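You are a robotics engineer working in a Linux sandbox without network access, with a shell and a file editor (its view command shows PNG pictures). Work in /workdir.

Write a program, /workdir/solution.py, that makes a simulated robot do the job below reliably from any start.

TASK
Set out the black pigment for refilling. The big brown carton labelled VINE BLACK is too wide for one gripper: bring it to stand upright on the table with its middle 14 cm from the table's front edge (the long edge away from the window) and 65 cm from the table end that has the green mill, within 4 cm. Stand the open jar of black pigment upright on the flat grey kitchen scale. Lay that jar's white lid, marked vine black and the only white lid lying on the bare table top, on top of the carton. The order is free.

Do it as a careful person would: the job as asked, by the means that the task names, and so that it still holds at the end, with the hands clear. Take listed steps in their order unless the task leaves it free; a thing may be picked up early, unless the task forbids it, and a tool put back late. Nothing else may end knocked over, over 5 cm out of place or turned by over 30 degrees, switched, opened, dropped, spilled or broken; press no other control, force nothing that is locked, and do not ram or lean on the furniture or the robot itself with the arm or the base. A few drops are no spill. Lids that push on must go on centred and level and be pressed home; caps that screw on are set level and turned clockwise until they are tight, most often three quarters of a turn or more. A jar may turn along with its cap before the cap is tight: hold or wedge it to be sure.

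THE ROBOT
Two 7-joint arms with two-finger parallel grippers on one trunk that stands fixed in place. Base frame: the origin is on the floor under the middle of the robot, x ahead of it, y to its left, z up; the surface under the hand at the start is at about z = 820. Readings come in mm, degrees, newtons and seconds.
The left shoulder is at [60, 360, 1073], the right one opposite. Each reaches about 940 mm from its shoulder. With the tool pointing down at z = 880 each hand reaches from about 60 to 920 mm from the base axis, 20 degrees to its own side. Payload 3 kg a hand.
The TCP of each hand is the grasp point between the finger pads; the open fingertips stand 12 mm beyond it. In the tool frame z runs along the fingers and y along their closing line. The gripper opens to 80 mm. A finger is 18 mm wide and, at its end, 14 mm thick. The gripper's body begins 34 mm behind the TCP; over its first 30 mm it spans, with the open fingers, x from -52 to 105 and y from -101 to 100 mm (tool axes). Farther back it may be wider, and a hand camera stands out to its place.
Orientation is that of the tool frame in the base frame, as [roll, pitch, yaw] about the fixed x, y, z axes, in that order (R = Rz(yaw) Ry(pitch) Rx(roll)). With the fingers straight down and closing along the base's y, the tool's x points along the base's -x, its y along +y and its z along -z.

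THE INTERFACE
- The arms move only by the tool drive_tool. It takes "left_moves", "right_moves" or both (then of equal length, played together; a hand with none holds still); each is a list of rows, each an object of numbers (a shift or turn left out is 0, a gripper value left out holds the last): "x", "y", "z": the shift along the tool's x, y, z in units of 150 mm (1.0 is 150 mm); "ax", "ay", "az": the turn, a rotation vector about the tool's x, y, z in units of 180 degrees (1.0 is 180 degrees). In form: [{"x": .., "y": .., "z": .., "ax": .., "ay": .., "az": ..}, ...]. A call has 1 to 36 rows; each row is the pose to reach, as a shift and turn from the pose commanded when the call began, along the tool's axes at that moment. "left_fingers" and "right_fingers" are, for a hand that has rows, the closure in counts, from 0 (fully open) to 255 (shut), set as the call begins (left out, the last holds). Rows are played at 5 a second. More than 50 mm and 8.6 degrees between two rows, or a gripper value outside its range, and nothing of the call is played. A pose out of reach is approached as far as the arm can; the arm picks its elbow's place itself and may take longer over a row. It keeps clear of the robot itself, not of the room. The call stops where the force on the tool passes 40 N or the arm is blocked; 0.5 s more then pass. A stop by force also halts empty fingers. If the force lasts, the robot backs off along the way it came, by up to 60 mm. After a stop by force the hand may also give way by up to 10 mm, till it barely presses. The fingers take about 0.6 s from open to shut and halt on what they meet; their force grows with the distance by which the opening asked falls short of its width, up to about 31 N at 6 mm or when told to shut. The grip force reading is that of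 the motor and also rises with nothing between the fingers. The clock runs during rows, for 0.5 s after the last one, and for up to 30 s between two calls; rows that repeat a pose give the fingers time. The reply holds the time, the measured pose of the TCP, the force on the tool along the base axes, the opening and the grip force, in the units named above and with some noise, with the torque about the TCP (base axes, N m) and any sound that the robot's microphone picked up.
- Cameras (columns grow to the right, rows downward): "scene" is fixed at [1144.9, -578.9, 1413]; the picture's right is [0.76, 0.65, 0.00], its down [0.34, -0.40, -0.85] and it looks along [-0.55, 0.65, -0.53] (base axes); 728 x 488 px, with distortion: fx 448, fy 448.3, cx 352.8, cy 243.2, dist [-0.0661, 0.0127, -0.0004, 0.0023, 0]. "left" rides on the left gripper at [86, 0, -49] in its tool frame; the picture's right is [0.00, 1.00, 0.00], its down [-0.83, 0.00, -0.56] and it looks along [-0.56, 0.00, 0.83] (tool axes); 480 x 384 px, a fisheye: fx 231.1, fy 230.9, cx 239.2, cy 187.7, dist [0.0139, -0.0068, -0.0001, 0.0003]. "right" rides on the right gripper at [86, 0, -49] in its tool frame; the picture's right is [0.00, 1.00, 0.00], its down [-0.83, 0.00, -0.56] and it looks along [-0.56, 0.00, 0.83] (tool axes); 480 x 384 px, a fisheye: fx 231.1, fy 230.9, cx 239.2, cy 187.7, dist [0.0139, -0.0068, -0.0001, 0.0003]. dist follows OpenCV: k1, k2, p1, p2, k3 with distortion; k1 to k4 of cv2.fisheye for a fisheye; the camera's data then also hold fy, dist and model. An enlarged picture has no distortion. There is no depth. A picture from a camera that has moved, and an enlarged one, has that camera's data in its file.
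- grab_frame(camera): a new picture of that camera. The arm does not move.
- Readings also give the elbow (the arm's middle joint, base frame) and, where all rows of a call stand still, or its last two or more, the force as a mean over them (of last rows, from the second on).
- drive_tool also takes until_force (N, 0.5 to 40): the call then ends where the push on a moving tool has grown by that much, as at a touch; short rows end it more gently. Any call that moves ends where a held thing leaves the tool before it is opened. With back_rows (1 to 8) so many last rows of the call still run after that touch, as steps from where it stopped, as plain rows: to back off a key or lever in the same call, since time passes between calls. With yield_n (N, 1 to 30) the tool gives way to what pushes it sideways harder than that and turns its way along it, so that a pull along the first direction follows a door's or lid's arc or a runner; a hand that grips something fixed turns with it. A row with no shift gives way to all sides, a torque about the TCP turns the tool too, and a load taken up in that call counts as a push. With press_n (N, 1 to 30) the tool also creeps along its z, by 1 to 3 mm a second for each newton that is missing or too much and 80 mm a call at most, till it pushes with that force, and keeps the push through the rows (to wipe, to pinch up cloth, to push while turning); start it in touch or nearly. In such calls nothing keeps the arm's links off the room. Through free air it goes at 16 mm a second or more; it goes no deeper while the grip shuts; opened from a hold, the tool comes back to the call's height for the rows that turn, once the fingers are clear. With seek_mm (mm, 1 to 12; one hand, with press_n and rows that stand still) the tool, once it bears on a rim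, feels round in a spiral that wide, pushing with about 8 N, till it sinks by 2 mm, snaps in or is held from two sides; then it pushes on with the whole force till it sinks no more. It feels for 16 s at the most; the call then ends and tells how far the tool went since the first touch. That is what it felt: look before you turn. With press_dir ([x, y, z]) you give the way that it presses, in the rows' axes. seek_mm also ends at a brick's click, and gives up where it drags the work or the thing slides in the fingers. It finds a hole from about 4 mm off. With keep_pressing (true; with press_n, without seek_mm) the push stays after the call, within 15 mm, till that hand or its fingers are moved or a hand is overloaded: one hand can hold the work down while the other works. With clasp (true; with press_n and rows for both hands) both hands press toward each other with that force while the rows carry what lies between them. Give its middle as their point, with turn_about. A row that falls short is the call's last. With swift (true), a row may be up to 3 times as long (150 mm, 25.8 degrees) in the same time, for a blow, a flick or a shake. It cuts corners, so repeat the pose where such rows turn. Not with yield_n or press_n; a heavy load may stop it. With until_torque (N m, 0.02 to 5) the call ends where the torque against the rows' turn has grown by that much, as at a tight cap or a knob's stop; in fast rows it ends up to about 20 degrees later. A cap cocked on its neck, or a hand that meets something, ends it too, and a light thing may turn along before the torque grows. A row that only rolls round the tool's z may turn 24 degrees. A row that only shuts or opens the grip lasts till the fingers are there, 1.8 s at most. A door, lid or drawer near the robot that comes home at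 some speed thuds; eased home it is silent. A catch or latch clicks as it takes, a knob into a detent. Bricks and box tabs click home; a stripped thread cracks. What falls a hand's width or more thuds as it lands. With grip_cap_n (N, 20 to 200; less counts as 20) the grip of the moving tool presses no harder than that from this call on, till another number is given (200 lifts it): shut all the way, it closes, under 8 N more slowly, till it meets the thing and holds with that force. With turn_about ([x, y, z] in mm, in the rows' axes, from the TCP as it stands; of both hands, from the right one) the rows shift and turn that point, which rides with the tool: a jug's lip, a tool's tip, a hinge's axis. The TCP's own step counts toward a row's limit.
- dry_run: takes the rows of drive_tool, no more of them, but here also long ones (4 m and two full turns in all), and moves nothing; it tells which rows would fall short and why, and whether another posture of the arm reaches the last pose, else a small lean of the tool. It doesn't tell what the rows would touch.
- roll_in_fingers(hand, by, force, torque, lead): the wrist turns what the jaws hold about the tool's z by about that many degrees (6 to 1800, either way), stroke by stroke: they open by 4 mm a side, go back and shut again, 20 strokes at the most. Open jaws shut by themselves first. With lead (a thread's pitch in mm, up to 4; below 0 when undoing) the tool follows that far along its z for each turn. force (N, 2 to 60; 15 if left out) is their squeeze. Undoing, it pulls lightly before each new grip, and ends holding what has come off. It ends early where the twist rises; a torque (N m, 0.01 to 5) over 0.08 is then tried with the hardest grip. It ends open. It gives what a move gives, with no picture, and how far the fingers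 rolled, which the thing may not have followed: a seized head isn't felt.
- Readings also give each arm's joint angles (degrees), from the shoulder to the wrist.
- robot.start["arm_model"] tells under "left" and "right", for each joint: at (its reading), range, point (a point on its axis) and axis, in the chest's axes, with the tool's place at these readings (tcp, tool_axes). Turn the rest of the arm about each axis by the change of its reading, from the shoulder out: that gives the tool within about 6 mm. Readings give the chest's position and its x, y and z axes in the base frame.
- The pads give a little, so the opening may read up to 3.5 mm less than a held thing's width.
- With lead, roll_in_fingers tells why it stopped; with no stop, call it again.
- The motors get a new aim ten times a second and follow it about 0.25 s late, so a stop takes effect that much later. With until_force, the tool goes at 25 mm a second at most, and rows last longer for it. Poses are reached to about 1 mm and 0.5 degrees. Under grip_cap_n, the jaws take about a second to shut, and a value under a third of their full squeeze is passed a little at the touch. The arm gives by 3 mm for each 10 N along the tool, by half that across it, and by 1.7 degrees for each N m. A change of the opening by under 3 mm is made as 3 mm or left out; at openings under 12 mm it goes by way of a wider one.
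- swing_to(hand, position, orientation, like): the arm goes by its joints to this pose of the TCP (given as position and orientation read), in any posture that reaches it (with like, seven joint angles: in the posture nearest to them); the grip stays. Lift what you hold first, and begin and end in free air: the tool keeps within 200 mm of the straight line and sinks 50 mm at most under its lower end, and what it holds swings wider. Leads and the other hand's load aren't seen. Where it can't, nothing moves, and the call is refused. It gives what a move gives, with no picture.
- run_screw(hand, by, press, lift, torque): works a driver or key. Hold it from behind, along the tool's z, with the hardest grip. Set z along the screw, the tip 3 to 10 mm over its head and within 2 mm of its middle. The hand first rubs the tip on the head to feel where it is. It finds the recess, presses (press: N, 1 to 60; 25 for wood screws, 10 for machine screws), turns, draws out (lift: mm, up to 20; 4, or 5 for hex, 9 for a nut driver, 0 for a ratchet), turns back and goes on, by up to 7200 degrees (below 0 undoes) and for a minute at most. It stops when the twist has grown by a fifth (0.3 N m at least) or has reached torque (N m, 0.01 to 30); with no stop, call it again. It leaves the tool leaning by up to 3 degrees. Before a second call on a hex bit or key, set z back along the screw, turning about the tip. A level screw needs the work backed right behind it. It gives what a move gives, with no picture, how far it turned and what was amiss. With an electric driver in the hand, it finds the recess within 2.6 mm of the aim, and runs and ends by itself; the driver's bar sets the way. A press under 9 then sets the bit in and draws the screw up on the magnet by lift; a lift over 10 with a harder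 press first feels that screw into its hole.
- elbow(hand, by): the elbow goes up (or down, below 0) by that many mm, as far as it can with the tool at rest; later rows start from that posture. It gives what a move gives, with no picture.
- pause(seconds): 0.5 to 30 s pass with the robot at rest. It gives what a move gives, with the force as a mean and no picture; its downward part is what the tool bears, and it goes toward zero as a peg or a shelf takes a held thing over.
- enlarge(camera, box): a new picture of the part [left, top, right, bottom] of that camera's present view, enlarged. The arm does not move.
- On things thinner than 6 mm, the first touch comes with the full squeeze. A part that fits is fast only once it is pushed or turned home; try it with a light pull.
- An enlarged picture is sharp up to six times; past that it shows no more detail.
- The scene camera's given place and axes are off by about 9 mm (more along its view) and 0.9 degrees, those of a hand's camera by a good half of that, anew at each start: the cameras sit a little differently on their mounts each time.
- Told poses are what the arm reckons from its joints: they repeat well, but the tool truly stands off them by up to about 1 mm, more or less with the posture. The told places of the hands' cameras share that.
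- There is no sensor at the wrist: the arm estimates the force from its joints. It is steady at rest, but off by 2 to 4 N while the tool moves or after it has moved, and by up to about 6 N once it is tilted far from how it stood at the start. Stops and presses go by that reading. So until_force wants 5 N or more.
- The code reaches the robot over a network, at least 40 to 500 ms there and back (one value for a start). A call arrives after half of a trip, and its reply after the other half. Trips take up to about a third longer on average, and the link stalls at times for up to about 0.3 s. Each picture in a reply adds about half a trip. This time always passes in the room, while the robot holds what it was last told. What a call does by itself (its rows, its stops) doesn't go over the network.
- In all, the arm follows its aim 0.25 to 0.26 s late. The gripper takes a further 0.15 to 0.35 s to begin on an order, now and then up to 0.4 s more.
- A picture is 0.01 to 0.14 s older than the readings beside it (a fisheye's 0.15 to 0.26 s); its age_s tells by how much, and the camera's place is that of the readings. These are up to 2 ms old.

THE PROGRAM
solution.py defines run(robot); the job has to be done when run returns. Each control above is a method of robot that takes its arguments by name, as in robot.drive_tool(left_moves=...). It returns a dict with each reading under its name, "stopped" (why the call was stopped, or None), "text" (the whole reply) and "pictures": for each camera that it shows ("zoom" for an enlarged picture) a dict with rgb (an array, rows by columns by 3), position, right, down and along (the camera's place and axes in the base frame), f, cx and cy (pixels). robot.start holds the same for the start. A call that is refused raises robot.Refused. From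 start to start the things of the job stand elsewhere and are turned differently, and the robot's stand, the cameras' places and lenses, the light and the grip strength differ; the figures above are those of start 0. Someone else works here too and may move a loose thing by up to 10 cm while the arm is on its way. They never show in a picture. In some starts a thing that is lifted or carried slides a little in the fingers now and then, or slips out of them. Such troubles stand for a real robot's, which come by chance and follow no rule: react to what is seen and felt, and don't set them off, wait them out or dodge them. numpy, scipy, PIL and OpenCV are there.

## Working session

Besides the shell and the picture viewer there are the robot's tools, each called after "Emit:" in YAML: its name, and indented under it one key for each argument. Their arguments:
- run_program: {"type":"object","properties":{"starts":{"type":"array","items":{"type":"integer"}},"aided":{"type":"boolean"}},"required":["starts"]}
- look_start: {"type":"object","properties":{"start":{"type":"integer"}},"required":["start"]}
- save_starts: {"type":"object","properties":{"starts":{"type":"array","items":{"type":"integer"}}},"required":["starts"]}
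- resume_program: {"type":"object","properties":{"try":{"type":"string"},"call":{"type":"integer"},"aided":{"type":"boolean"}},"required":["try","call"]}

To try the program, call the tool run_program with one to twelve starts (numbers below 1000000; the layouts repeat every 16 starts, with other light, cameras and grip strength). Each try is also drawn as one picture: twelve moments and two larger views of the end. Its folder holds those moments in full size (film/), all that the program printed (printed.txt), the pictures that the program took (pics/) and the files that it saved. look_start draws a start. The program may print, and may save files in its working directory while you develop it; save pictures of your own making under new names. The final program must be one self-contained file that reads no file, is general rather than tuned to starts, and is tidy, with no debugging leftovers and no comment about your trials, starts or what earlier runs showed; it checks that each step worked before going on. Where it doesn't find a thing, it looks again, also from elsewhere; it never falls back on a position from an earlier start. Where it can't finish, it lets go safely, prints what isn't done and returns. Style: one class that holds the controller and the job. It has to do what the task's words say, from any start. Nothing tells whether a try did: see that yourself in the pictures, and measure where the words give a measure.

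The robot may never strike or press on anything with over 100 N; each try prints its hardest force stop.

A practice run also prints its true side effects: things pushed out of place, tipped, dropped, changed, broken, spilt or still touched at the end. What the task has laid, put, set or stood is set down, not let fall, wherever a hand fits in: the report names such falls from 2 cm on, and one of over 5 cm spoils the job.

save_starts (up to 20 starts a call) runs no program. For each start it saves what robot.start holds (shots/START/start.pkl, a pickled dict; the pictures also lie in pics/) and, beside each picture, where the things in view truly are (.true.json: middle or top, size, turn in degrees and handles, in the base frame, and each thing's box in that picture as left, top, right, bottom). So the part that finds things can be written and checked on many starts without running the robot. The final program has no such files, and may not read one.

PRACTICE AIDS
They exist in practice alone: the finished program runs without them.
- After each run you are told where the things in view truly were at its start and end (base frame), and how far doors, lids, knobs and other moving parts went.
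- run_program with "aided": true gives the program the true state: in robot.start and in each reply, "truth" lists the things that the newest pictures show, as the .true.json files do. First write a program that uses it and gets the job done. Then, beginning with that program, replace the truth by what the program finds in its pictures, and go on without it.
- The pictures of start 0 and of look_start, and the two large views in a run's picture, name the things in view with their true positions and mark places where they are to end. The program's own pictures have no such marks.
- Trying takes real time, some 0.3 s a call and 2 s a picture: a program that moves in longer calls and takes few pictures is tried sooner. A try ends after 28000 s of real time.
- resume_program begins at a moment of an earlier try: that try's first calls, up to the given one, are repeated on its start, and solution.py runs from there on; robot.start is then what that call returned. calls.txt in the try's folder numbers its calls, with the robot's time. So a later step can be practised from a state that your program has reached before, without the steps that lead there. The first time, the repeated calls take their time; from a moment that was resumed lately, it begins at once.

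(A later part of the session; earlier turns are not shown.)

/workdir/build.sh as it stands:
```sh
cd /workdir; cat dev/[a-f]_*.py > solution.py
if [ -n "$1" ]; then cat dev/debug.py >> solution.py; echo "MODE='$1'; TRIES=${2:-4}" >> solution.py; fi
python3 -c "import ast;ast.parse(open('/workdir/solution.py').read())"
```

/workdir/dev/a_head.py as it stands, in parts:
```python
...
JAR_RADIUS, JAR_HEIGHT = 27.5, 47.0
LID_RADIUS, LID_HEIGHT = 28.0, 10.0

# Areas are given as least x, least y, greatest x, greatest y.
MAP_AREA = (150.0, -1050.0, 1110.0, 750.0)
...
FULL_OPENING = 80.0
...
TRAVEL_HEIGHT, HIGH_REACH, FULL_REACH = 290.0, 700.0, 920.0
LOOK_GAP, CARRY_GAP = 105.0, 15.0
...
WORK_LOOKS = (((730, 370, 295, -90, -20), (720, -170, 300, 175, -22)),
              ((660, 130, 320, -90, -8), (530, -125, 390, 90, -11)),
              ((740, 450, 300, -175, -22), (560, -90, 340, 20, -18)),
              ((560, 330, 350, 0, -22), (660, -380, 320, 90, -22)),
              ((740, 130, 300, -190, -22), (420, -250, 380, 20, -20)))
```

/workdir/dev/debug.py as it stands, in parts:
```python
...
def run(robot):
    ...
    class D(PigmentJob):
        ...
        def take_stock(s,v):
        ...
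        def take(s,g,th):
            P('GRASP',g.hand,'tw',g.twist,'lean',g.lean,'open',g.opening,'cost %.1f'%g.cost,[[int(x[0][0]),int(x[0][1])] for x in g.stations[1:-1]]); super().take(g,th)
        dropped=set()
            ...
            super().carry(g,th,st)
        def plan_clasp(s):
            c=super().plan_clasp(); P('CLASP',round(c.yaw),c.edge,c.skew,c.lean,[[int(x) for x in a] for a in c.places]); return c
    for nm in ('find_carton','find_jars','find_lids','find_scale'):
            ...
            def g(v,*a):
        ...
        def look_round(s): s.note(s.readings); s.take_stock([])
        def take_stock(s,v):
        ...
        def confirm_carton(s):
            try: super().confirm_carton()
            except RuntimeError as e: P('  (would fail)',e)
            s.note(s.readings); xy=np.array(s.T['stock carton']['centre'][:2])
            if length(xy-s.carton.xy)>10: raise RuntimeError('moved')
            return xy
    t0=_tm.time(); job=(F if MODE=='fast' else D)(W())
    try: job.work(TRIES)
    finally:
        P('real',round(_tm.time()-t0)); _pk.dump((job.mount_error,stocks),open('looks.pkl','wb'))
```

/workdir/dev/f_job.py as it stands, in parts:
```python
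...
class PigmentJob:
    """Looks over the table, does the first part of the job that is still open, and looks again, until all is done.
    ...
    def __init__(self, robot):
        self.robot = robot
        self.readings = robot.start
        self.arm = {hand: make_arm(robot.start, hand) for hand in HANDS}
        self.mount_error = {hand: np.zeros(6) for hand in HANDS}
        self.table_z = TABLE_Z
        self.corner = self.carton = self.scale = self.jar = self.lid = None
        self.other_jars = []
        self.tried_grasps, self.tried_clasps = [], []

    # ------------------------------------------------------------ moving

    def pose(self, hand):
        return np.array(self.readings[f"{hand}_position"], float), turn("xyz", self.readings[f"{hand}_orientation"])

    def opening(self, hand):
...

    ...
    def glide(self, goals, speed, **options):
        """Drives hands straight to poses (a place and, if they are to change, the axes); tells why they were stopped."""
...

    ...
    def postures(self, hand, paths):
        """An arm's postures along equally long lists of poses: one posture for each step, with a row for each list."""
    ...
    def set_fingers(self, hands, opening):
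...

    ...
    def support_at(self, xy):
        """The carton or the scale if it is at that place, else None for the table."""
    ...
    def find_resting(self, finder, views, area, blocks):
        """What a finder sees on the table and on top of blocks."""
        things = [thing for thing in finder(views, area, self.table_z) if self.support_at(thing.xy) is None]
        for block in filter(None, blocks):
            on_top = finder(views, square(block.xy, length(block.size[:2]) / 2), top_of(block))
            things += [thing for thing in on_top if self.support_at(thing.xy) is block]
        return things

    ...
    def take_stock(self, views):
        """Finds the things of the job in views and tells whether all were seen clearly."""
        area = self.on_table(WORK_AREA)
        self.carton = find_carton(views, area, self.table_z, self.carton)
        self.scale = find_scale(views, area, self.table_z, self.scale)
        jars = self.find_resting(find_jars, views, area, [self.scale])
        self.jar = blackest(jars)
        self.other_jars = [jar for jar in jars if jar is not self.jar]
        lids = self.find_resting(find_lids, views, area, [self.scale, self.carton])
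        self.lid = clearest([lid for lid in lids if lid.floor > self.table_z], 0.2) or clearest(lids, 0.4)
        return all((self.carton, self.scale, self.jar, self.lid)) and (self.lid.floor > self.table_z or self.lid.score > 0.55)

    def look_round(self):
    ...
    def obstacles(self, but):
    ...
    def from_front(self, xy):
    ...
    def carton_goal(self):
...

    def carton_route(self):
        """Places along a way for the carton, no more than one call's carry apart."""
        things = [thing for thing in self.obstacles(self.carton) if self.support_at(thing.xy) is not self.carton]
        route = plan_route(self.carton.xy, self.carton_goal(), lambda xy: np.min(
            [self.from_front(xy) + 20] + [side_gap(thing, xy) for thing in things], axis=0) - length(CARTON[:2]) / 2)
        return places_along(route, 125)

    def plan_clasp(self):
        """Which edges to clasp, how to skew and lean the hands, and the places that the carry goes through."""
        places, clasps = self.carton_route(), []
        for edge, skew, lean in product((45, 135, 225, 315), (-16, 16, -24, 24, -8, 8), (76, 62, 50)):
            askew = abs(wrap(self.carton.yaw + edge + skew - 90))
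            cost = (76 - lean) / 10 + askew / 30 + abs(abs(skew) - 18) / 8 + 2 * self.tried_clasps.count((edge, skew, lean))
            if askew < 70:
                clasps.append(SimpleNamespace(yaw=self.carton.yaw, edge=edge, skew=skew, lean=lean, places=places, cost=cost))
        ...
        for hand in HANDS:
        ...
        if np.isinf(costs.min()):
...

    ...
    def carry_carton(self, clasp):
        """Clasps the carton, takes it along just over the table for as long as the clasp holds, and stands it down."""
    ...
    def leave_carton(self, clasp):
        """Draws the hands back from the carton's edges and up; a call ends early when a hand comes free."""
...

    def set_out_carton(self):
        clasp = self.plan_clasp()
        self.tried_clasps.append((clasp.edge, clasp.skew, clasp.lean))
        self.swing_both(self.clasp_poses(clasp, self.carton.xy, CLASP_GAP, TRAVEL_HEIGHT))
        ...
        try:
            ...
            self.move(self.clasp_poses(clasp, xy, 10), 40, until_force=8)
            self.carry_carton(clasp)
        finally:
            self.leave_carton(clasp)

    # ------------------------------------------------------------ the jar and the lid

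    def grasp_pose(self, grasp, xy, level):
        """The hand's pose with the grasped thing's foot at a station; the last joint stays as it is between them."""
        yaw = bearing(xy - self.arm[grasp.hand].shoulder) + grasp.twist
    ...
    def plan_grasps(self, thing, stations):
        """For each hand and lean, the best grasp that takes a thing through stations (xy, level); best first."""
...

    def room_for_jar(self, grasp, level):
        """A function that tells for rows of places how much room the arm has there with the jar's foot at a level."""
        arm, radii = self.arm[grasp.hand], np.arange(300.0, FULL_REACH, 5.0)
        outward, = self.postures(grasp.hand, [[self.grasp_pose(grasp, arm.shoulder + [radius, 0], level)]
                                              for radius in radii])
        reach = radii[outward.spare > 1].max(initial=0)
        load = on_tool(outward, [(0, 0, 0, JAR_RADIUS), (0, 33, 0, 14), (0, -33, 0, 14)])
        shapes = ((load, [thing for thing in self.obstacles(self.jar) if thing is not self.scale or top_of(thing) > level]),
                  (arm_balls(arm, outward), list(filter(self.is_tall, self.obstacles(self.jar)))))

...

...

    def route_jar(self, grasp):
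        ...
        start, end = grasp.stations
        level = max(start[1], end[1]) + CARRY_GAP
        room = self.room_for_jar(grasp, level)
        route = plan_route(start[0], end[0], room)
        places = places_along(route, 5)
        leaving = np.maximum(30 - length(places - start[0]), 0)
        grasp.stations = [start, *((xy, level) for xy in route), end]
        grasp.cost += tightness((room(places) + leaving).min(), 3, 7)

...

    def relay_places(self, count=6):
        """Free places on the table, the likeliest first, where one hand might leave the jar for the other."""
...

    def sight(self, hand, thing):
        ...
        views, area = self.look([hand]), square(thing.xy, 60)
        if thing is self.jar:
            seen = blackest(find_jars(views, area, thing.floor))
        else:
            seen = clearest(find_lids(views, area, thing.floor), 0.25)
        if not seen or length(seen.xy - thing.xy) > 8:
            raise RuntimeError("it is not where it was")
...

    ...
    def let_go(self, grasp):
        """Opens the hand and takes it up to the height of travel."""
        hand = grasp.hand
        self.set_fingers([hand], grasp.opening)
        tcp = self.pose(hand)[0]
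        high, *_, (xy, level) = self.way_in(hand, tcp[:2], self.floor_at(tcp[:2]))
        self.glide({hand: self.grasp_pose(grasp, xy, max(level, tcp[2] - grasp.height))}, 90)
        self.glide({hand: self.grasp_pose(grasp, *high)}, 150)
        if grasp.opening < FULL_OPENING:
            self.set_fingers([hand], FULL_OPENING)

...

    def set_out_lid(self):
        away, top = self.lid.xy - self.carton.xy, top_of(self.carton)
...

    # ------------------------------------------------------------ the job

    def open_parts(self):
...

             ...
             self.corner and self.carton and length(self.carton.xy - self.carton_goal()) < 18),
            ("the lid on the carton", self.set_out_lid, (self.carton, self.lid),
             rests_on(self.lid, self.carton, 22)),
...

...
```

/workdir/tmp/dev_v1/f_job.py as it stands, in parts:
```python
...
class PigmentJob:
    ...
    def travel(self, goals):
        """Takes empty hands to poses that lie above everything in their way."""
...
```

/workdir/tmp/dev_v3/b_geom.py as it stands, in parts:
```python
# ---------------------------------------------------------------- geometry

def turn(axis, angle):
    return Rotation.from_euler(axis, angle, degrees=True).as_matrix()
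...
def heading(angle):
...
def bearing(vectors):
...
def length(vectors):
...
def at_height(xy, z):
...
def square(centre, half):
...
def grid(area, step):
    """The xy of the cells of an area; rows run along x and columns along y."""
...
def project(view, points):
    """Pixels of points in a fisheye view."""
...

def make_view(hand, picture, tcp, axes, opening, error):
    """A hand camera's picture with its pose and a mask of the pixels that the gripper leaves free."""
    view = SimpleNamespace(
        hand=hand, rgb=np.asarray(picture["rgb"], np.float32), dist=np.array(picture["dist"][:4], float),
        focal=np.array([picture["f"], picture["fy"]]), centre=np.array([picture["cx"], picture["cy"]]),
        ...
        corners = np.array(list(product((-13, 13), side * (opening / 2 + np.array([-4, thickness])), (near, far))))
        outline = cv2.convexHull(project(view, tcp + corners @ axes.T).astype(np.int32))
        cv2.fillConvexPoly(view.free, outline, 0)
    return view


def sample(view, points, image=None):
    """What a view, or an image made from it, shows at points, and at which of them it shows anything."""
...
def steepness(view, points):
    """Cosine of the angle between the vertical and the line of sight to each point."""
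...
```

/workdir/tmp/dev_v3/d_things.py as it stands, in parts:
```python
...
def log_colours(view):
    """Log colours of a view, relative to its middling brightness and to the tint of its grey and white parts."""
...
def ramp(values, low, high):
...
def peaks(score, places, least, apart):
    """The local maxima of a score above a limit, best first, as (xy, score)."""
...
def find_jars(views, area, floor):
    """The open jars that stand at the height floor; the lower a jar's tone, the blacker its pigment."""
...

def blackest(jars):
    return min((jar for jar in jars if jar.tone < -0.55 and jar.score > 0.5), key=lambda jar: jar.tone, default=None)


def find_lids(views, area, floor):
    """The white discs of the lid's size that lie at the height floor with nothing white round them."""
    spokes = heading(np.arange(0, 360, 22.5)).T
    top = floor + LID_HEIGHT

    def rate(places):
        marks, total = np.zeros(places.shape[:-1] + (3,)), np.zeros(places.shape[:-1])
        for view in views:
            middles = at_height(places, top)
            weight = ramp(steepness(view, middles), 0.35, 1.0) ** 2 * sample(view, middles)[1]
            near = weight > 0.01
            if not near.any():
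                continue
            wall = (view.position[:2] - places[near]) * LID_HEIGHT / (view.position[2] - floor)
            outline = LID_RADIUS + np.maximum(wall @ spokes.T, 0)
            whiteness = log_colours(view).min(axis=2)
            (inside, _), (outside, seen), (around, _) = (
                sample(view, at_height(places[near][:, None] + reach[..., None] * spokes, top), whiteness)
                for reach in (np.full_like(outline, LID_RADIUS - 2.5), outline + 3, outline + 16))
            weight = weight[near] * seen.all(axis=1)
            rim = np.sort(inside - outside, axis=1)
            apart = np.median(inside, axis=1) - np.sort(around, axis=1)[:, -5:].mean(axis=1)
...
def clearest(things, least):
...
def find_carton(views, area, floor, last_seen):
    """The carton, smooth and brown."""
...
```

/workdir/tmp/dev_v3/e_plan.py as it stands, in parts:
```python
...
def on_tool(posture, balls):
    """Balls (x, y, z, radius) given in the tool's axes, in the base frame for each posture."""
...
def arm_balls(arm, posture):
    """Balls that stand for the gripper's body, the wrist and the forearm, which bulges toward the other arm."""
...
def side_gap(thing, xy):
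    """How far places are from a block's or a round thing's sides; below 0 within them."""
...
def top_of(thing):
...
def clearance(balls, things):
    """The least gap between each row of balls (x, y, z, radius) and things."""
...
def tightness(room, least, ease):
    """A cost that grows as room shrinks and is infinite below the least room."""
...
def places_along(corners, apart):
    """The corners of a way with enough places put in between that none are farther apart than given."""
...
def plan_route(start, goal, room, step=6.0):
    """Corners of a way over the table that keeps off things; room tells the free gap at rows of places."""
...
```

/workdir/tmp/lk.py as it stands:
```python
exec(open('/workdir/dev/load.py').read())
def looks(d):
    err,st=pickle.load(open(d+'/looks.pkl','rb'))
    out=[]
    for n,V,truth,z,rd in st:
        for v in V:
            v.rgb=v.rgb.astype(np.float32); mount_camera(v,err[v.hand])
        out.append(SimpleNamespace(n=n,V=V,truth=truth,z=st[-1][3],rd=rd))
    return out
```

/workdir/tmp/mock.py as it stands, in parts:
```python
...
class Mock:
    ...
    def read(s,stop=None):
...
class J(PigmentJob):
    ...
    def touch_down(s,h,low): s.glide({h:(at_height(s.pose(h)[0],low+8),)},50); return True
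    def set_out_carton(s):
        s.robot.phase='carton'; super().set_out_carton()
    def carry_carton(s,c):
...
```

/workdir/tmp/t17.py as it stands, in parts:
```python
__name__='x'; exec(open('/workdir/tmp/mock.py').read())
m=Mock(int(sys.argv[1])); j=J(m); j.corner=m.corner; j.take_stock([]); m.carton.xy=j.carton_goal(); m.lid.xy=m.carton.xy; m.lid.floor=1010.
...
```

```bash
cd /workdir && python3 - <<'EOF'
def sub(f,a,b):
    t=open(f).read(); assert t.count(a)==1,(f,a,t.count(a)); open(f,'w').write(t.replace(a,b))
B='dev/b_geom.py'; D='dev/d_things.py'; F='dev/f_job.py'
sub(B,'''def make_view(hand,''','''def covered(view, corners):
    """A copy of a view in which the pixels of a body, given by its corners, are no longer free."""
    outline = cv2.convexHull(project(view, corners).astype(np.int32))
    return SimpleNamespace(**{**vars(view), "free": cv2.fillConvexPoly(view.free.copy(), outline, 0)})


def make_view(hand,''')
sub(B,'''        outline = cv2.convexHull(project(view, tcp + corners @ axes.T).astype(np.int32))
        cv2.fillConvexPoly(view.free, outline, 0)
    return view
''','''        view = covered(view, tcp + corners @ axes.T)
    return view


def seen_past(block, views):
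    """The views without what an upright block, if there is one, hides in them."""
    if not block:
        return views
    corners = np.array(list(product((-0.5, 0, 0.5), (-0.5, 0, 0.5), (0.3, 1)))) * block.size
    return [covered(view, at_height(block.xy, block.floor) + corners @ turn("z", block.yaw).T) for view in views]
''')
sub(D,'''def blackest(jars):
    return min((jar for jar in jars if jar.tone < -0.55 and jar.score > 0.5), key=lambda jar: jar.tone, default=None)
''','''def blackest(jars):
    black = [jar for jar in jars if jar.tone < BLACK_TONE and jar.score > 0.5]
    return max(black, key=lambda jar: jar.score - jar.tone, default=None)


def find_shaken_jar(views, area, floor, ring=22.5):
    """The jar of black pigment by its light rim and any black within, for when a jolt has heaped the pigment up."""
    spokes = heading(np.arange(0, 360, 15)).T
    within = grid(square((0, 0), 12), 6).reshape(-1, 2)
    places = grid(area, 1.5)
    marks, total = np.zeros(places.shape), np.zeros(places.shape[:-1])
    for view in views:
        colours = log_colours(view)
        (inside, _), (rim, _), (outside, seen), (core, _) = (
            sample(view, at_height(places[:, :, None] + offsets, floor + JAR_HEIGHT), colours)
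            for offsets in ((ring - 4) * spokes, ring * spokes, (ring + 5) * spokes, within))
        ridge = np.sort((rim - (inside + outside) / 2)[..., 2], axis=-1)[..., 2:18].mean(axis=-1)
        tone = np.sort(core.max(axis=-1) + np.ptp(core, axis=-1), axis=-1)[..., :5].mean(axis=-1)
        weight = ramp(steepness(view, at_height(places, floor + JAR_HEIGHT)), 0.5, 1.0) ** 2 * seen.all(axis=-1)
        marks, total = marks + weight[..., None] * np.dstack([ridge, tone]), total + weight
    ridge, tone = np.moveaxis(marks / (total[..., None] + 0.02), -1, 0)
    DBG.append([(xy.round(), round(s,2), round(tone[(places==xy).all(axis=2)][0],2)) for xy, s in peaks(ridge, places, 0, 30)[:3]])
    return clearest([SimpleNamespace(xy=xy, floor=floor, radius=JAR_RADIUS, height=JAR_HEIGHT, score=score)
                     for xy, score in peaks(ridge * (tone < BLACK_TONE), places, 0, JAR_RADIUS)], 0.0)
''')
sub('dev/a_head.py','LID_RADIUS, LID_HEIGHT = 28.0, 10.0\n','LID_RADIUS, LID_HEIGHT = 28.0, 10.0\nBLACK_TONE = -0.55\n')
EOF
cat > tmp/a.py <<'EOF'
exec(open('/workdir/tmp/lk.py').read())
DBG=[]
for s,xy in ((57,(676,42)),(62,(678,42)),(64,(766,39)),(60,(780,-4)),(63,(756,-35))):
    L=looks('runs/017_start%d'%s); z=L[-1].z
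    for V in (L[-5].V+L[-4].V, sum((l.V for l in L[-5:]),[])):
        c=find_carton(V,(400,-300,700,200),z,None); V=seen_past(c,V); t=time.time()
        r=find_shaken_jar(V,square(xy,100),z); t=time.time()-t
        o=find_shaken_jar(V,square((600,330),100),z); o2=find_shaken_jar(V,square((800,300),100),z)
        print(s,len(V),r.xy-xy,round(r.score,2),'%.1fs'%t,[(a[1],a[2]) for a in DBG[-3]],'| false',[x and round(x.score,2) for x in (o,o2)],'| old',[(j.xy-xy,round(j.score,2)) for j in find_jars(V,square(xy,20),z)])
EOF
python3 tmp/a.py 2>&1 | sed 's/np.float64//g; s/np.float32//g'
```

```text
Traceback (most recent call last):
  File "/workdir/tmp/a.py", line 9, in <module>
    print(s,len(V),r.xy-xy,round(r.score,2),'%.1fs'%t,[(a[1],a[2]) for a in DBG[-3]],'| false',[x and round(x.score,2) for x in (o,o2)],'| old',[(j.xy-xy,round(j.score,2)) for j in find_jars(V,square(xy,20),z)])
                   ^^^^
AttributeError: 'NoneType' object has no attribute 'xy'
```

```bash
cd /workdir && sed -i 's/print(s,len(V),r.xy-xy,round(r.score,2),/print(s,len(V),DBG[-3][0][0]-xy,r and round(r.score,2),/; s/\[x and round(x.score,2) for x in (o,o2)\]/[(a[1],a[2]) for a in DBG[-2][:1]+DBG[-1][:2]]/' tmp/a.py; python3 tmp/a.py 2>&1 | sed 's/np.float64//g; s/np.float32//g'
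```

```text
57 4 [ 0. -1.] None 0.6s [(0.12, (-0.4)), (0.04, (0.03)), (0.03, (-0.02))] | false [(0.04, (-0.1)), (0.46, (-0.11)), (0.45, (0.25))] | old []
57 10 [ 0. -2.] None 1.5s [(0.1, (-0.39)), (0.02, (0.15)), (0.02, (0.1))] | false [(0.03, (0.19)), (0.41, (0.19)), (0.4, (-0.16))] | old []
62 4 [-1. -1.] None 0.6s [(0.16, (-0.51)), (0.04, (-0.23)), (0.03, (0.27))] | false [(0.06, (0.28)), (0.67, (1.35)), (0.66, (0.19))] | old [(array([-1.,  0.]), (0.31))]
62 10 [-1.  0.] 0.2 1.4s [(0.2, (-0.57)), (0.02, (0.25)), (0.02, (-0.28))] | false [(0.03, (-0.18)), (0.51, (0.16)), (0.46, (1.13))] | old [(array([-1. , -0.5]), (0.29))]
64 4 [71. 92.] None 0.6s [(0.45, (0.49)), (0.12, (-0.48)), (0.03, (-0.39))] | false [(0.05, (-0.09)), (0.6, (-0.06)), (0.58, (0.39))] | old [(array([-1.,  0.]), (0.31))]
64 10 [71. 92.] None 1.4s [(0.68, (0.63)), (0.21, (-0.49)), (0.03, (-0.04))] | false [(0.03, (0.07)), (0.48, (0.37)), (0.48, (-0.06))] | old [(array([-1.,  0.]), (0.35))]
60 4 [-1. -1.] None 0.5s [(0.1, (-0.44)), (0.04, (0.3)), (0.02, (0.22))] | false [(0.1, (-0.18)), (0.62, (-0.07)), (0.62, (0.98))] | old []
60 10 [-1.  2.] None 1.4s [(0.12, (-0.47)), (0.02, (0.08)), (0.02, (0.04))] | false [(0.03, (-0.18)), (0.46, (-0.06)), (0.44, (0.86))] | old [(array([-1. ,  0.5]), (0.27))]
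63 4 [ 0. -1.] None 0.6s [(0.12, (-0.48)), (0.04, (0.38)), (0.03, (0.36))] | false [(0.05, (-0.12)), (0.55, (-0.04)), (0.49, (0.34))] | old [(array([ 0.5, -1. ]), (0.31))]
63 10 [0. 1.] None 1.4s [(0.13, (-0.45)), (0.03, (0.37)), (0.02, (0.38))] | false [(0.02, (0.22)), (0.46, (-0.08)), (0.43, (0.3))] | old [(array([0.5, 0.5]), (0.28))]
```

```bash
cd /workdir && python3 - <<'EOF'
def sub(f,a,b):
    t=open(f).read(); assert t.count(a)==1,(f,a,t.count(a)); open(f,'w').write(t.replace(a,b))
D='dev/d_things.py'; F='dev/f_job.py'
t=open(D).read(); i=t.index('    DBG.append'); k=t.index('def find_lids')
t=t[:i]+'''    return [SimpleNamespace(xy=xy, floor=floor, radius=JAR_RADIUS, height=JAR_HEIGHT, score=score)
            for xy, score in peaks(ridge, places, 0.07, JAR_RADIUS) if tone[(places == xy).all(axis=-1)] < -0.3]


'''+t[k:]
t=t.replace('def find_shaken_jar(','def find_shaken_jars(').replace('BLACK_TONE','-0.55').replace('"""The jar of black pigment by its light rim and any black within, for when a jolt has heaped the pigment up."""','"""Light rims with something black within: the jar of black pigment after a jolt has heaped its pigment up."""')
open(D,'w').write(t)
sub('dev/a_head.py','BLACK_TONE = -0.55\n','')
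EOF
cat > tmp/a.py <<'EOF'
exec(open('/workdir/tmp/lk.py').read())
src=open('dev/d_things.py').read(); src=src[src.index('def find_shaken_jars'):src.index('def find_lids')]
exec(src.replace('score=score)','score=score,tone=tone[(places == xy).all(axis=-1)][0])').replace('< -0.3]','< -0.2]').replace('0.07','0.05'))
for d in sys.argv[1:]:
    L=looks(d); z=L[-1].z; out=[]
    V=L[-2].V+L[-1].V; c=find_carton(V,(400,-300,700,200),z,None); V=seen_past(c,V)
    out.append([(j.xy.astype(int).tolist(),round(j.score,2),round(float(j.tone),2)) for j in find_shaken_jars(V,(520,-300,950,520),z)])
    for l in [l for l in L if len(l.V)==1][-4:]:
        xy=np.array(l.rd[l.V[0].hand+'_position'][:2]); out.append([((j.xy-xy).round().astype(int).tolist(),round(j.score,2),round(float(j.tone),2)) for j in find_shaken_jars(l.V,square(xy,60),z)])
    print(d[-2:],*out)
EOF
(python3 tmp/a.py runs/016_start{37,40,41,43,44,48} > tmp/m1.txt & python3 tmp/a.py runs/016_start{49,50,51,52,53,56} > tmp/m2.txt; wait); cat tmp/m1.txt tmp/m2.txt | tr -d ' ' | cut -c1-420
```

```text
37[([734,-169],0.13,-1.19),([719,364],0.09,-0.38),([787,372],0.07,-0.39),([725,175],0.07,-0.82),([865,339],0.05,-0.49)][([0,-2],0.4,-1.27),([-24,-42],0.08,-0.45),([4,-45],0.06,-0.41),([54,-52],0.06,-0.25)][([-2,-2],0.27,-1.3),([-14,-44],0.08,-0.46),([-48,-58],0.05,-0.24)][([0,-3],0.38,-1.28)][([0,0],0.26,-1.16),([-26,-39],0.06,-0.29)]
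40[([736,-169],0.13,-1.33),([719,366],0.09,-0.52),([940,343],0.07,-0.43),([691,129],0.06,-0.27),([787,373],0.06,-0.56)][([-2,-3],0.37,-1.16),([9,-45],0.08,-0.37),([-9,32],0.07,-0.2),([38,-56],0.05,-0.28),([27,-10],0.05,-0.56),([-38,-10],0.05,-0.23),([-22,-40],0.05,-0.31)][([0,-22],0.25,-1.08),([-24,-44],0.07,-0.35)][([-2,-2],0.43,-1.19),([-32,56],0.07,-0.44),([27,50],0.06,-0.65)][([0,-1],0.29,-0.86)]
41[([838,-169],0.31,-1.21),([841,175],0.11,-0.28),([758,331],0.05,-0.24)][([0,2],0.33,-1.33),([20,-54],0.05,-0.42),([-28,34],0.05,-0.49)][([0,2],0.26,-1.18),([-38,26],0.07,-0.23)][([-2,0],0.26,-1.06),([-27,-38],0.09,-0.23),([16,-39],0.06,-0.24)][([-2,0],0.2,-0.9),([-4,-45],0.05,-0.42)]
43[([833,-120],0.32,-1.28),([748,307],0.07,-0.3),([764,345],0.05,-0.37)][([-2,3],0.38,-1.27),([-32,-60],0.08,-0.27),([-34,-27],0.06,-0.24),([9,-44],0.05,-0.4),([38,-16],0.05,-0.28)][([2,2],0.22,-1.0),([-57,0],0.08,-0.21),([-39,34],0.07,-0.35)][([-3,-16],0.3,-1.17)][([-3,-21],0.27,-1.06),([-42,-21],0.05,-0.23),([-3,-51],0.05,-0.34)]
44[([778,-121],0.24,-1.28),([791,225],0.1,-0.26),([914,388],0.07,-0.28),([700,306],0.07,-0.25)][([-2,0],0.44,-1.34),([-40,16],0.05,-0.48)][([0,2],0.39,-1.05),([-40,18],0.07,-0.42)][([3,0],0.46,-1.1)][([2,0],0.35,-1.02)]
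48[([836,-171],0.27,-1.43),([800,214],0.1,-0.55),([758,330],0.06,-0.34),([796,124],0.05,-0.35)][([0,0],0.33,-1.19),([-28,36],0.09,-0.47),([2,-42],0.07,-0.24),([-45,0],0.05,-0.39),([33,-26],0.05,-0.36)][([0,2],0.27,-0.97),([-26,48],0.1,-0.45),([-45,18],0.06,-0.4)][([3,0],0.42,-1.05)][([18,2],0.37,-0.95)]
49[([785,-222],0.38,-1.41),([790,126],0.08,-0.31)][([-2,2],0.45,-1.38),([-12,-44],0.09,-0.22),([-40,18],0.07,-0.26),([9,45],0.07,-0.22),([-45,-15],0.05,-0.24)][([0,2],0.25,-1.07)][([-2,0],0.52,-1.12)][([0,2],0.39,-1.05),([-30,-54],0.06,-0.25),([-39,-27],0.06,-0.26)]
50[([787,-174],0.15,-1.17),([791,177],0.1,-0.32),([914,339],0.07,-0.36),([779,358],0.05,-0.37)][([-2,0],0.38,-1.28),([-44,4],0.08,-0.28),([-39,-26],0.06,-0.34),([-16,-44],0.06,-0.44)][([-6,-18],0.28,-1.08),([-40,-21],0.07,-0.35)][([-2,3],0.43,-1.2),([-22,38],0.06,-0.3),([-36,-39],0.05,-0.49)][([-14,22],0.29,-1.12)]
51[([839,-169],0.35,-1.37),([800,216],0.1,-0.31),([796,126],0.06,-0.37),([821,361],0.06,-0.4),([758,333],0.05,-0.31)][([0,0],0.42,-1.28),([-14,-42],0.1,-0.36)][([0,0],0.29,-1.14),([0,-45],0.07,-0.23)][([0,-2],0.41,-1.12)][([2,-2],0.29,-1.09)]
52[([787,-171],0.24,-1.28),([791,177],0.1,-0.28),([914,340],0.07,-0.36)][([0,-3],0.55,-1.36),([8,-46],0.07,-0.3),([36,-51],0.06,-0.41)][([0,-3],0.48,-1.4),([32,-56],0.07,-0.59),([-6,-46],0.05,-0.36)][([-2,-2],0.43,-1.36)][([-3,-2],0.28,-1.28)]
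53[([736,-174],0.18,-1.33),([721,364],0.08,-0.52),([727,172],0.08,-0.78),([788,369],0.07,-0.47),([898,162],0.06,-0.25),([682,360],0.05,-0.33)][([-2,-2],0.41,-1.23),([54,-52],0.08,-0.36),([-14,-58],0.08,-0.68),([-30,24],0.08,-0.29),([-40,-30],0.05,-0.46)][([0,0],0.31,-1.22),([-39,-38],0.09,-0.4),([2,-45],0.07,-0.4)][([-2,-2],0.43,-1.3),([-18,60],0.06,-0.48),([42,54],0.05,-0.37)][([-6,-21],0.22,-1.09),([-38,-27],0.07,-
56[([736,-171],0.23,-1.31),([718,364],0.09,-0.43),([787,370],0.08,-0.53),([692,127],0.06,-0.32),([863,340],0.06,-0.77)][([-3,-3],0.47,-1.24),([4,-48],0.07,-0.25),([-38,-27],0.05,-0.41)][([-3,-16],0.35,-1.34),([15,-58],0.09,-0.26),([-34,-30],0.07,-0.31),([-10,-46],0.06,-0.37)][([0,-3],0.38,-1.16),([-15,59],0.05,-0.44),([44,52],0.05,-0.75)][([-2,-1],0.25,-1.03)]
```

```bash
cd /workdir && python3 - <<'EOF'
def sub(f,a,b):
    t=open(f).read(); assert t.count(a)==1,(f,a,t.count(a)); open(f,'w').write(t.replace(a,b))
F='dev/f_job.py'
sub(F,'''        self.tried_grasps, self.tried_clasps = [], []
''','''        self.tried_grasps, self.tried_clasps = [], []
        self.jar_left_at, self.made_room = None, False
''')
sub(F,'''        things = [thing for thing in finder(views, area, self.table_z) if self.support_at(thing.xy) is None]
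        for block in filter(None, blocks):
            on_top = finder(views, square(block.xy, length(block.size[:2]) / 2), top_of(block))
''','''        past = seen_past(self.carton, views)
        things = [thing for thing in finder(past, area, self.table_z) if self.support_at(thing.xy) is None]
        for block in filter(None, blocks):
            on_top = finder(views if block is self.carton else past, square(block.xy, length(block.size[:2]) / 2),
                            top_of(block))
''')
sub(F,'''        self.other_jars = [jar for jar in jars if jar is not self.jar]
''','''        if not self.jar and self.jar_left_at is not None:
            rims = self.find_resting(find_shaken_jars, views, square(self.jar_left_at, 100), [self.scale])
            self.jar = clearest([rim for rim in rims if not any(10 < length(rim.xy - jar.xy) < 50 for jar in jars)], 0)
        self.other_jars = [jar for jar in jars if not self.jar or side_gap(self.jar, jar.xy) > 12]
''')
sub(F,'''        return all((self.carton, self.scale, self.jar, self.lid)) and (self.lid.floor > self.table_z or self.lid.score > 0.55)
''','''        if not all((self.carton, self.scale, self.jar, self.lid)):
            return False
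        return self.jar.score > CLEAR_SCORE and (self.lid.score > CLEAR_SCORE or self.lid.floor > self.table_z)
''')
sub('dev/a_head.py','LID_RADIUS, LID_HEIGHT = 28.0, 10.0\n','LID_RADIUS, LID_HEIGHT = 28.0, 10.0\nCLEAR_SCORE = 0.5\n')
sub('dev/d_things.py','jar.score > 0.5]','jar.score > CLEAR_SCORE]')
sub(F,'''        if thing is self.jar:
            seen = blackest(find_jars(views, area, thing.floor))
        else:
            seen = clearest(find_lids(views, area, thing.floor), 0.25)
''','''        if thing is self.lid:
            seen = clearest(find_lids(views, area, thing.floor), 0.25)
        elif thing.score > CLEAR_SCORE:
            seen = blackest(find_jars(views, area, thing.floor))
        else:
            seen = clearest(find_shaken_jars(views, square(thing.xy, 5), thing.floor), 0)
''')
sub(F,'''    def room_for_jar(self, grasp, level):
        """A function that tells for rows of places how much room the arm has there with the jar's foot at a level."""
        arm, radii = self.arm[grasp.hand], np.arange(300.0, FULL_REACH, 5.0)
        outward, = self.postures(grasp.hand, [[self.grasp_pose(grasp, arm.shoulder + [radius, 0], level)]
                                              for radius in radii])
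''','''    def room_for_jar(self, grasp):
        """A function that tells for rows of places how much room the arm has there with the jar just over the table."""
        arm, radii, level = self.arm[grasp.hand], np.arange(300.0, FULL_REACH, 5.0), self.table_z + CARRY_GAP
        outward, = self.postures(grasp.hand, [[self.grasp_pose(grasp, arm.shoulder + [radius, 0], level)]
                                              for radius in radii])
        over_scale = any(floor > self.table_z for _, floor in grasp.stations)
''')
sub(F,'if thing is not self.scale or top_of(thing) > level]),','if thing is not self.scale or not over_scale]),')
sub(F,'''        level = max(start[1], end[1]) + CARRY_GAP
        room = self.room_for_jar(grasp, level)
        route = plan_route(start[0], end[0], room)
        places = places_along(route, 5)
        leaving = np.maximum(30 - length(places - start[0]), 0)
        grasp.stations = [start, *((xy, level) for xy in route), end]
''','''        room = self.room_for_jar(grasp)
        places = places_along(plan_route(start[0], end[0], room), 5)
        floors = np.where(side_gap(self.scale, places) < JAR_RADIUS + 20, max(start[1], end[1]), self.table_z)
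        way = at_height(places, floors + CARRY_GAP)
        bends = way[1:-1][length(np.diff(way, 2, axis=0)) > 0.01]
        grasp.stations = [start, *((corner[:2], corner[2]) for corner in (way[0], *bends, way[-1])), end]
        leaving = np.maximum(30 - length(places - start[0]), 0)
''')
sub(F,'''        """Opens the hand and takes it up to the height of travel."""
        hand = grasp.hand
        self.set_fingers([hand], grasp.opening)
''','''        """Opens the hand, only a little if it has lost its load right under it, and takes it up."""
        hand = grasp.hand
        self.set_fingers([hand], grasp.opening if self.opening(hand) > 8 else 12)
''')
sub(F,'''        self.glide({hand: self.grasp_pose(grasp, *high)}, 150)
        if grasp.opening < FULL_OPENING:
''','''        self.glide({hand: self.grasp_pose(grasp, *high)}, 150)
        if self.opening(hand) < FULL_OPENING - 3:
''')
sub(F,'''        finally:
            self.let_go(grasp)
''','''        finally:
            if thing is self.jar:
                self.jar_left_at = self.pose(hand)[0][:2]
            self.let_go(grasp)
''')
# carton aside
sub(F,'''    def carton_route(self):
''','''    def carton_route(self, goal):
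''')
sub(F,'plan_route(self.carton.xy, self.carton_goal(), lambda','plan_route(self.carton.xy, goal, lambda')
sub(F,'def plan_clasp(self):','def plan_clasp(self, goal):')
sub(F,'self.carton_route(), []','self.carton_route(goal), []')
sub(F,'''    def set_out_carton(self):
        clasp = self.plan_clasp()
''','''    def take_carton(self, goal):
        clasp = self.plan_clasp(goal)
''')
sub(F,'''            self.carry_carton(clasp)
        finally:
            self.leave_carton(clasp)
''','''            self.carry_carton(clasp)
            self.tried_clasps.clear()
        finally:
            self.leave_carton(clasp)

    def set_out_carton(self):
        self.take_carton(self.carton_goal())
''')
t=open(F).read(); i=t.index('    def set_out_lid(self):'); k=t.index('    # ------------------------------------------------------------ the job')
t=t[:i]+'''    def plan_lid_carry(self):
        """The grasps, best first, that take the lid up beside the carton and onto it."""
        if not (self.lid and self.carton):
            return []
        away, top = self.lid.xy - self.carton.xy, top_of(self.carton)
        beside = self.carton.xy + away * min(1.0, 200 / length(away))
        return self.plan_grasps(self.lid, [
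            (self.lid.xy, self.lid.floor), (self.lid.xy, min(self.lid.floor + 70, top + CARRY_GAP)),
            (beside, top + CARRY_GAP + 10), (self.carton.xy, top + CARRY_GAP), (self.carton.xy, top)])

    def set_out_lid(self):
        """Takes the lid onto the carton, which is first drawn aside if it may be hiding the lid or barring the way."""
        grasps = self.plan_lid_carry()
        if not grasps and self.corner and not self.made_room:
            self.made_room = True
            self.take_carton(self.carton_goal() - 60 * heading(self.corner.yaw + 30))
            self.look_round()
            grasps = self.plan_lid_carry()
        if not grasps:
            raise RuntimeError("no hand can get at the lid")
        self.take(grasps[0], self.lid)

'''+t[k:]
open(F,'w').write(t)
sub(F,'self.set_out_lid, (self.carton, self.lid),','self.set_out_lid, (self.carton, self.lid or not self.made_room),')
sub('dev/debug.py','''def plan_clasp(s):
            c=super().plan_clasp()''','''def plan_clasp(s,goal):
            c=super().plan_clasp(goal)''')
sub('tmp/mock.py','''    def set_out_carton(s):
        s.robot.phase='carton'; super().set_out_carton()''','''    def take_carton(s,g):
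        s.robot.phase='carton'; on=s.lid.floor>900; super().take_carton(g)
        if on: s.lid.xy=s.carton.xy''')
EOF
(python3 tmp/mock.py 0 1 2 3 4 5 6 7 > tmp/m1.txt &  python3 tmp/mock.py 8 9 10 11 12 13 14 15 > tmp/m2.txt; wait); cat tmp/m1.txt tmp/m2.txt | cut -c1-220 | sed 's/None.*L([^)]*)//'
```

```text
0  J(l 280 0 c0.4 [660 110]) J(r 260 -8 c6.4) | Done. | 10s
1  J(l 350 0 c10.7 [640  50]) J(r 340 0 c0.5) | Done. | 13s
2  J(l 60 0 c0.6 [760  10]) J(r 190 0 c1.7) | Done. | 5s
3  J(l 70 0 c0.2 [660 110]) J(r 250 -8 c5.7) | Done. | 11s
4  J(l 120 -24 c4.2 [710  20]) J(r 350 -8 c1.1) | Done. | 13s
5  J(l 80 -8 c1.8 [730  10]) J(r 80 0 c0.2) | Done. | 5s
6  J(l 250 0 c1.0 [760  10]) J(r 270 0 c1.6) | Done. | 5s
7  J(l 60 0 c0.4 [760  10]) J(r 260 -8 c1.4) | Done. | 5s
8  J(l 80 -8 c1.6 [730  10]) J(r 50 0 c0.1) | Done. | 5s
9  J(l 280 0 c0.4 [660 110]) J(r 250 -8 c5.7) | Done. | 12s
10  J(l 320 0 c0.7 [760  10]) J(r 260 -8 c1.4) | Done. | 5s
11  J(l 280 0 c0.9 [680 140]) J(l 20 0 c0.3 [650 190]) J(l 70 0 c0.0 [570 160]) | Not done: the jar on the scale | 41s
12  J(l 320 0 c0.6 [730  60]) J(r 0 0 c1.5) | Done. | 5s
13  J(l 70 0 c0.6 [690  90]) J(r 310 0 c2.9) | Done. | 7s
14  J(l 80 -8 c1.6 [690  70]) J(r 50 -8 c2.3) | Done. | 6s
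15  J(l 320 8 c2.1 [760  10]) J(r 80 0 c1.7) | Done. | 4s
```

```bash
cd /workdir && python3 - <<'EOF'
F='dev/f_job.py'
t=open(F).read(); i=t.index('    def room_for_jar('); k=t.index('    def relay_places')
t=t[:i]+'''    def room_for_jar(self, grasp, level):
        """A function that tells for rows of places how much room the arm has there with the jar's foot at a level."""
        arm, radii = self.arm[grasp.hand], np.arange(300.0, FULL_REACH, 5.0)
        outward, = self.postures(grasp.hand, [[self.grasp_pose(grasp, arm.shoulder + [radius, 0], level)]
                                              for radius in radii])
        reach = radii[outward.spare > 1].max(initial=0)
        load = on_tool(outward, [(0, 0, 0, JAR_RADIUS), (0, 33, 0, 14), (0, -33, 0, 14)])
        over_scale = any(floor > self.table_z for _, floor in grasp.stations)
        shapes = ((load, [thing for thing in self.obstacles(self.jar) if thing is not self.scale or not over_scale]),
                  (arm_balls(arm, outward), list(filter(self.is_tall, self.obstacles(self.jar)))))

        def room(places):
            away = places - arm.shoulder
            rows = np.searchsorted(radii[:-1], length(away))
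            swings = turn("z", -bearing(away)[:, None])[:, :2, :2]
            gaps = [self.from_front(places) - 60, 3 * (reach - length(away))]
            for balls, things in shapes:
                moved = balls[rows]
                moved[..., :2] = places[:, None] + (moved[..., :2] - outward.tcp[rows, None, :2]) @ swings
                gaps.append(clearance(moved, things))
            return np.min(gaps, axis=0)

        return room

    def route_jar(self, grasp, floor):
        """A grasp with a way for the open jar round the other things, just over a floor but for a step at the scale."""
        start, end = grasp.stations
        room = self.room_for_jar(grasp, floor + CARRY_GAP)
        places = places_along(plan_route(start[0], end[0], room), 5)
        floors = np.where(side_gap(self.scale, places) < JAR_RADIUS + 20, max(start[1], end[1]), floor)
        way = at_height(places, floors + CARRY_GAP)
        corners = [way[0], *way[1:-1][length(np.diff(way, 2, axis=0)) > 0.01], way[-1]]
        leaving = np.maximum(30 - length(places - start[0]), 0)
        return altered(grasp, stations=[start, *((corner[:2], corner[2]) for corner in corners), end],
                       cost=grasp.cost + tightness((room(places) + leaving).min(), 3, 7) + (floor - self.table_z) / 12)

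    def plan_jar_carry(self, start, end):
        """The easiest grasp, with its way, that takes the jar from one station to another; its cost may be infinite."""
        best = SimpleNamespace(cost=np.inf)
        for grasp, floor in product(self.plan_grasps(self.jar, [start, end]), sorted({self.table_z, start[1], end[1]})):
            if grasp.cost < best.cost - 0.5:
                best = min(best, self.route_jar(grasp, floor), key=lambda grasp: grasp.cost)
        return best

'''+t[k:]
open(F,'w').write(t)
def sub(f,a,b):
    t=open(f).read(); assert t.count(a)==1,(f,a,t.count(a)); open(f,'w').write(t.replace(a,b))
B='dev/b_geom.py'
sub(B,'''SimpleNamespace(**{**vars(view), "free": cv2.fillConvexPoly(view.free.copy(), outline, 0)})''','altered(view, free=cv2.fillConvexPoly(view.free.copy(), outline, 0))')
sub(B,'''# ---------------------------------------------------------------- geometry

''','''# ---------------------------------------------------------------- basics

def altered(record, **changes):
    return SimpleNamespace(**{**vars(record), **changes})


''')
sub('dev/debug.py','[[int(x[0][0]),int(x[0][1])] for x in g.stations[1:-1]]','[[int(x[0][0]),int(x[0][1]),int(x[1]-s.table_z)] for x in g.stations[1:-1]]')
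EOF
(python3 tmp/mock.py 0 1 2 3 4 5 6 7 > tmp/m1.txt &  python3 tmp/mock.py 8 9 10 11 12 13 14 15 > tmp/m2.txt; wait); cat tmp/m1.txt tmp/m2.txt | cut -c1-220 | sed 's/None.*L([^)]*)//'
(python3 tmp/mock.py s{0..23} > tmp/m1.txt &  python3 tmp/mock.py s{24..47} > tmp/m2.txt; wait); cat tmp/m1.txt tmp/m2.txt | grep -v "| Done. | [0-9]*s" | cut -c1-250; cat tmp/m1.txt tmp/m2.txt | wc -l
```

```text
0  J(l 280 0 c0.4 [660 110]) J(r 260 -8 c5.4) | Done. | 11s
1  J(l 350 0 c10.7 [640  50]) J(r 340 0 c0.5) | Done. | 12s
2  J(l 60 0 c0.6 [760  10]) J(r 190 0 c1.7) | Done. | 4s
3  J(l 70 0 c0.2 [660 110]) J(r 250 -8 c3.7) | Done. | 11s
4  J(l 120 -24 c4.2 [710  20]) J(r 350 -8 c1.1) | Done. | 12s
5  J(l 80 -8 c1.8 [730  10]) J(r 80 0 c0.2) | Done. | 5s
6  J(l 250 0 c1.0 [760  10]) J(r 270 0 c1.6) | Done. | 4s
7  J(l 60 0 c0.4 [760  10]) J(r 260 -8 c1.4) | Done. | 4s
8  J(l 80 -8 c1.6 [730  10]) J(r 50 0 c0.1) | Done. | 5s
9  J(l 280 0 c0.4 [660 110]) J(r 250 -8 c3.6) | Done. | 11s
10  J(l 320 0 c0.7 [760  10]) J(r 260 -8 c1.4) | Done. | 4s
11  J(l 320 0 c0.9 [590 170]) J(r 30 8 c6.1) | Done. | 15s
12  J(l 320 0 c0.6 [730  60]) J(r 0 0 c1.5) | Done. | 5s
13  J(l 70 0 c0.6 [690  90]) J(r 310 0 c2.9) | Done. | 8s
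14  J(l 80 -8 c1.6 [690  70]) J(r 50 -8 c2.3) | Done. | 7s
15  J(l 320 8 c2.1 [760  10]) J(r 80 0 c1.7) | Done. | 4s
48
```

```bash
cd /workdir && cat > tmp/reg.py <<'EOF'
exec(open('/workdir/tmp/lk.py').read())
import re
st=pickle.load(open('/workdir/shots/0/start.pkl','rb'))
for d in sys.argv[1:]:
    L=looks(d); j=PigmentJob(SimpleNamespace(start=st)); j.table_z=L[-1].z
    g=np.array(eval(re.search(r'goal (\[.*?\])',open(d+'/log.txt').read()).group(1))); j.corner=SimpleNamespace(xy=g-[140,650],yaw=0.)
    out=[]
    for a,b in zip(L[5:],L[6:]):
        if len(a.V)==2 and length(np.array(a.rd['left_position'][:2])-WORK_LOOKS[0][0][:2])<5:
            T={}
            for t in (b.truth or [])+(a.truth or []): T.setdefault(t['name'],t)
            j.jar_left_at=j.jar.xy+[20,-40] if j.jar else j.jar_left_at
            ok=j.take_stock(a.V+b.V)
            out.append('%s J%s L%s'%('' if ok else '?',*[x and '%.2f@%d,%d,%d'%(x.score,*x.xy,x.floor-j.table_z) for x in (j.jar,j.lid)]))
    print(d[-2:],' |'.join(out[-4:]),flush=True)
EOF
(python3 tmp/reg.py runs/016_start{37,40,41,43,49} runs/017_start{57,58,60} > tmp/m1.txt & python3 tmp/reg.py runs/016_start{48,50,52,53} runs/017_start{62,63,64,61} > tmp/m2.txt; wait); cat tmp/m1.txt tmp/m2.txt
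```

```text
37  J1.24@733,421,0 L0.84@700,10,0 | J1.26@733,421,0 L0.65@468,-97,190 | J1.03@730,10,0 L0.69@468,-98,190 | J1.26@735,-170,18 L0.66@468,-98,190
40  J1.18@688,427,0 L0.88@700,11,0 | J1.15@689,427,0 L0.76@467,-94,190 | J1.06@731,12,0 L0.77@467,-94,190 | J1.42@737,-170,18 L0.77@467,-94,190
41  J1.27@783,466,0 L0.67@800,11,0 | J1.27@783,466,0 L0.64@567,-99,190 | J0.90@659,110,0 L0.63@567,-99,190 | J1.19@835,-170,18 L0.62@566,-100,190
43  J1.29@770,463,0 L0.79@800,60,0 | J1.30@769,463,0 L0.73@571,-39,190 | J1.14@601,199,0 L0.73@571,-38,190 | J1.13@831,-121,18 L0.72@571,-39,190
49  J1.11@699,246,0 L0.92@748,-40,0 | J1.09@699,246,0 L0.81@507,-146,190 | J0.87@629,39,0 L0.82@507,-146,190 | J1.31@784,-219,18 L0.82@507,-146,190
57  J1.04@786,464,0 L0.66@569,-103,190 | J0.97@677,333,0 L0.65@569,-103,190 | J0.91@690,79,0 L0.66@569,-103,190 |? J0.12@676,41,0 L0.65@569,-103,190
58  J1.22@773,-89,18 L0.78@515,-106,190 | J1.22@772,-89,18 L0.77@515,-106,190 | J1.22@773,-88,18 L0.77@515,-106,190 | J1.22@772,-88,18 L0.78@515,-106,190
60  J1.14@681,461,0 L0.88@616,0,0 | J1.19@681,461,0 L0.88@616,0,0 | J0.89@729,59,0 L0.87@615,0,0 |? J0.10@778,-6,0 L0.86@616,0,0
48  J1.16@767,427,0 L0.78@800,8,0 | J1.21@767,427,0 L0.57@567,-101,190 | J1.07@660,108,0 L0.62@567,-101,190 | J1.18@834,-171,18 L0.60@567,-101,190
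50  J1.21@729,464,0 L0.69@750,10,0 | J1.22@728,464,0 L0.55@512,-108,190 | J0.91@760,8,0 L0.56@512,-108,190 | J1.13@786,-173,18 L0.56@512,-108,190
52  J1.13@876,427,0 L0.76@750,10,0 | J1.09@876,427,0 L0.65@513,-100,190 | J0.90@709,19,0 L0.66@513,-101,190 | J1.18@786,-171,18 L0.70@513,-100,190
53  J1.21@733,420,0 L0.78@700,9,0 | J1.25@733,420,0 L0.79@472,-109,190 | J0.97@710,10,0 L0.79@472,-109,190 | J1.28@737,-174,18 L0.78@473,-108,190
62  J1.20@742,475,0 L0.81@738,54,0 | J1.12@742,475,0 L0.77@521,-42,190 | J1.13@688,88,0 L0.76@521,-41,190 |? J0.16@676,41,0 L0.76@521,-41,190
63  J1.05@675,365,0 L0.68@750,11,0 |? J1.06@674,365,0 LNone |? J1.03@759,10,0 LNone |? J0.12@755,-36,0 LNone
64  J1.21@766,427,0 L0.79@766,-6,0 | J1.22@766,427,0 L0.75@562,-93,190 | J1.12@659,109,0 L0.75@562,-93,190 |? J0.11@764,38,0 L0.76@562,-92,190
61  J1.19@676,472,0 L0.58@523,-41,190 | J0.89@689,90,0 L0.56@523,-41,190 | J0.85@743,27,0 L0.54@523,-41,190 | J0.94@784,-125,18 L0.57@524,-41,190
```

```bash
cd /workdir && bash build.sh drop 6 && cp -r dev tmp/dev_v4
```

```text
(no output)
```

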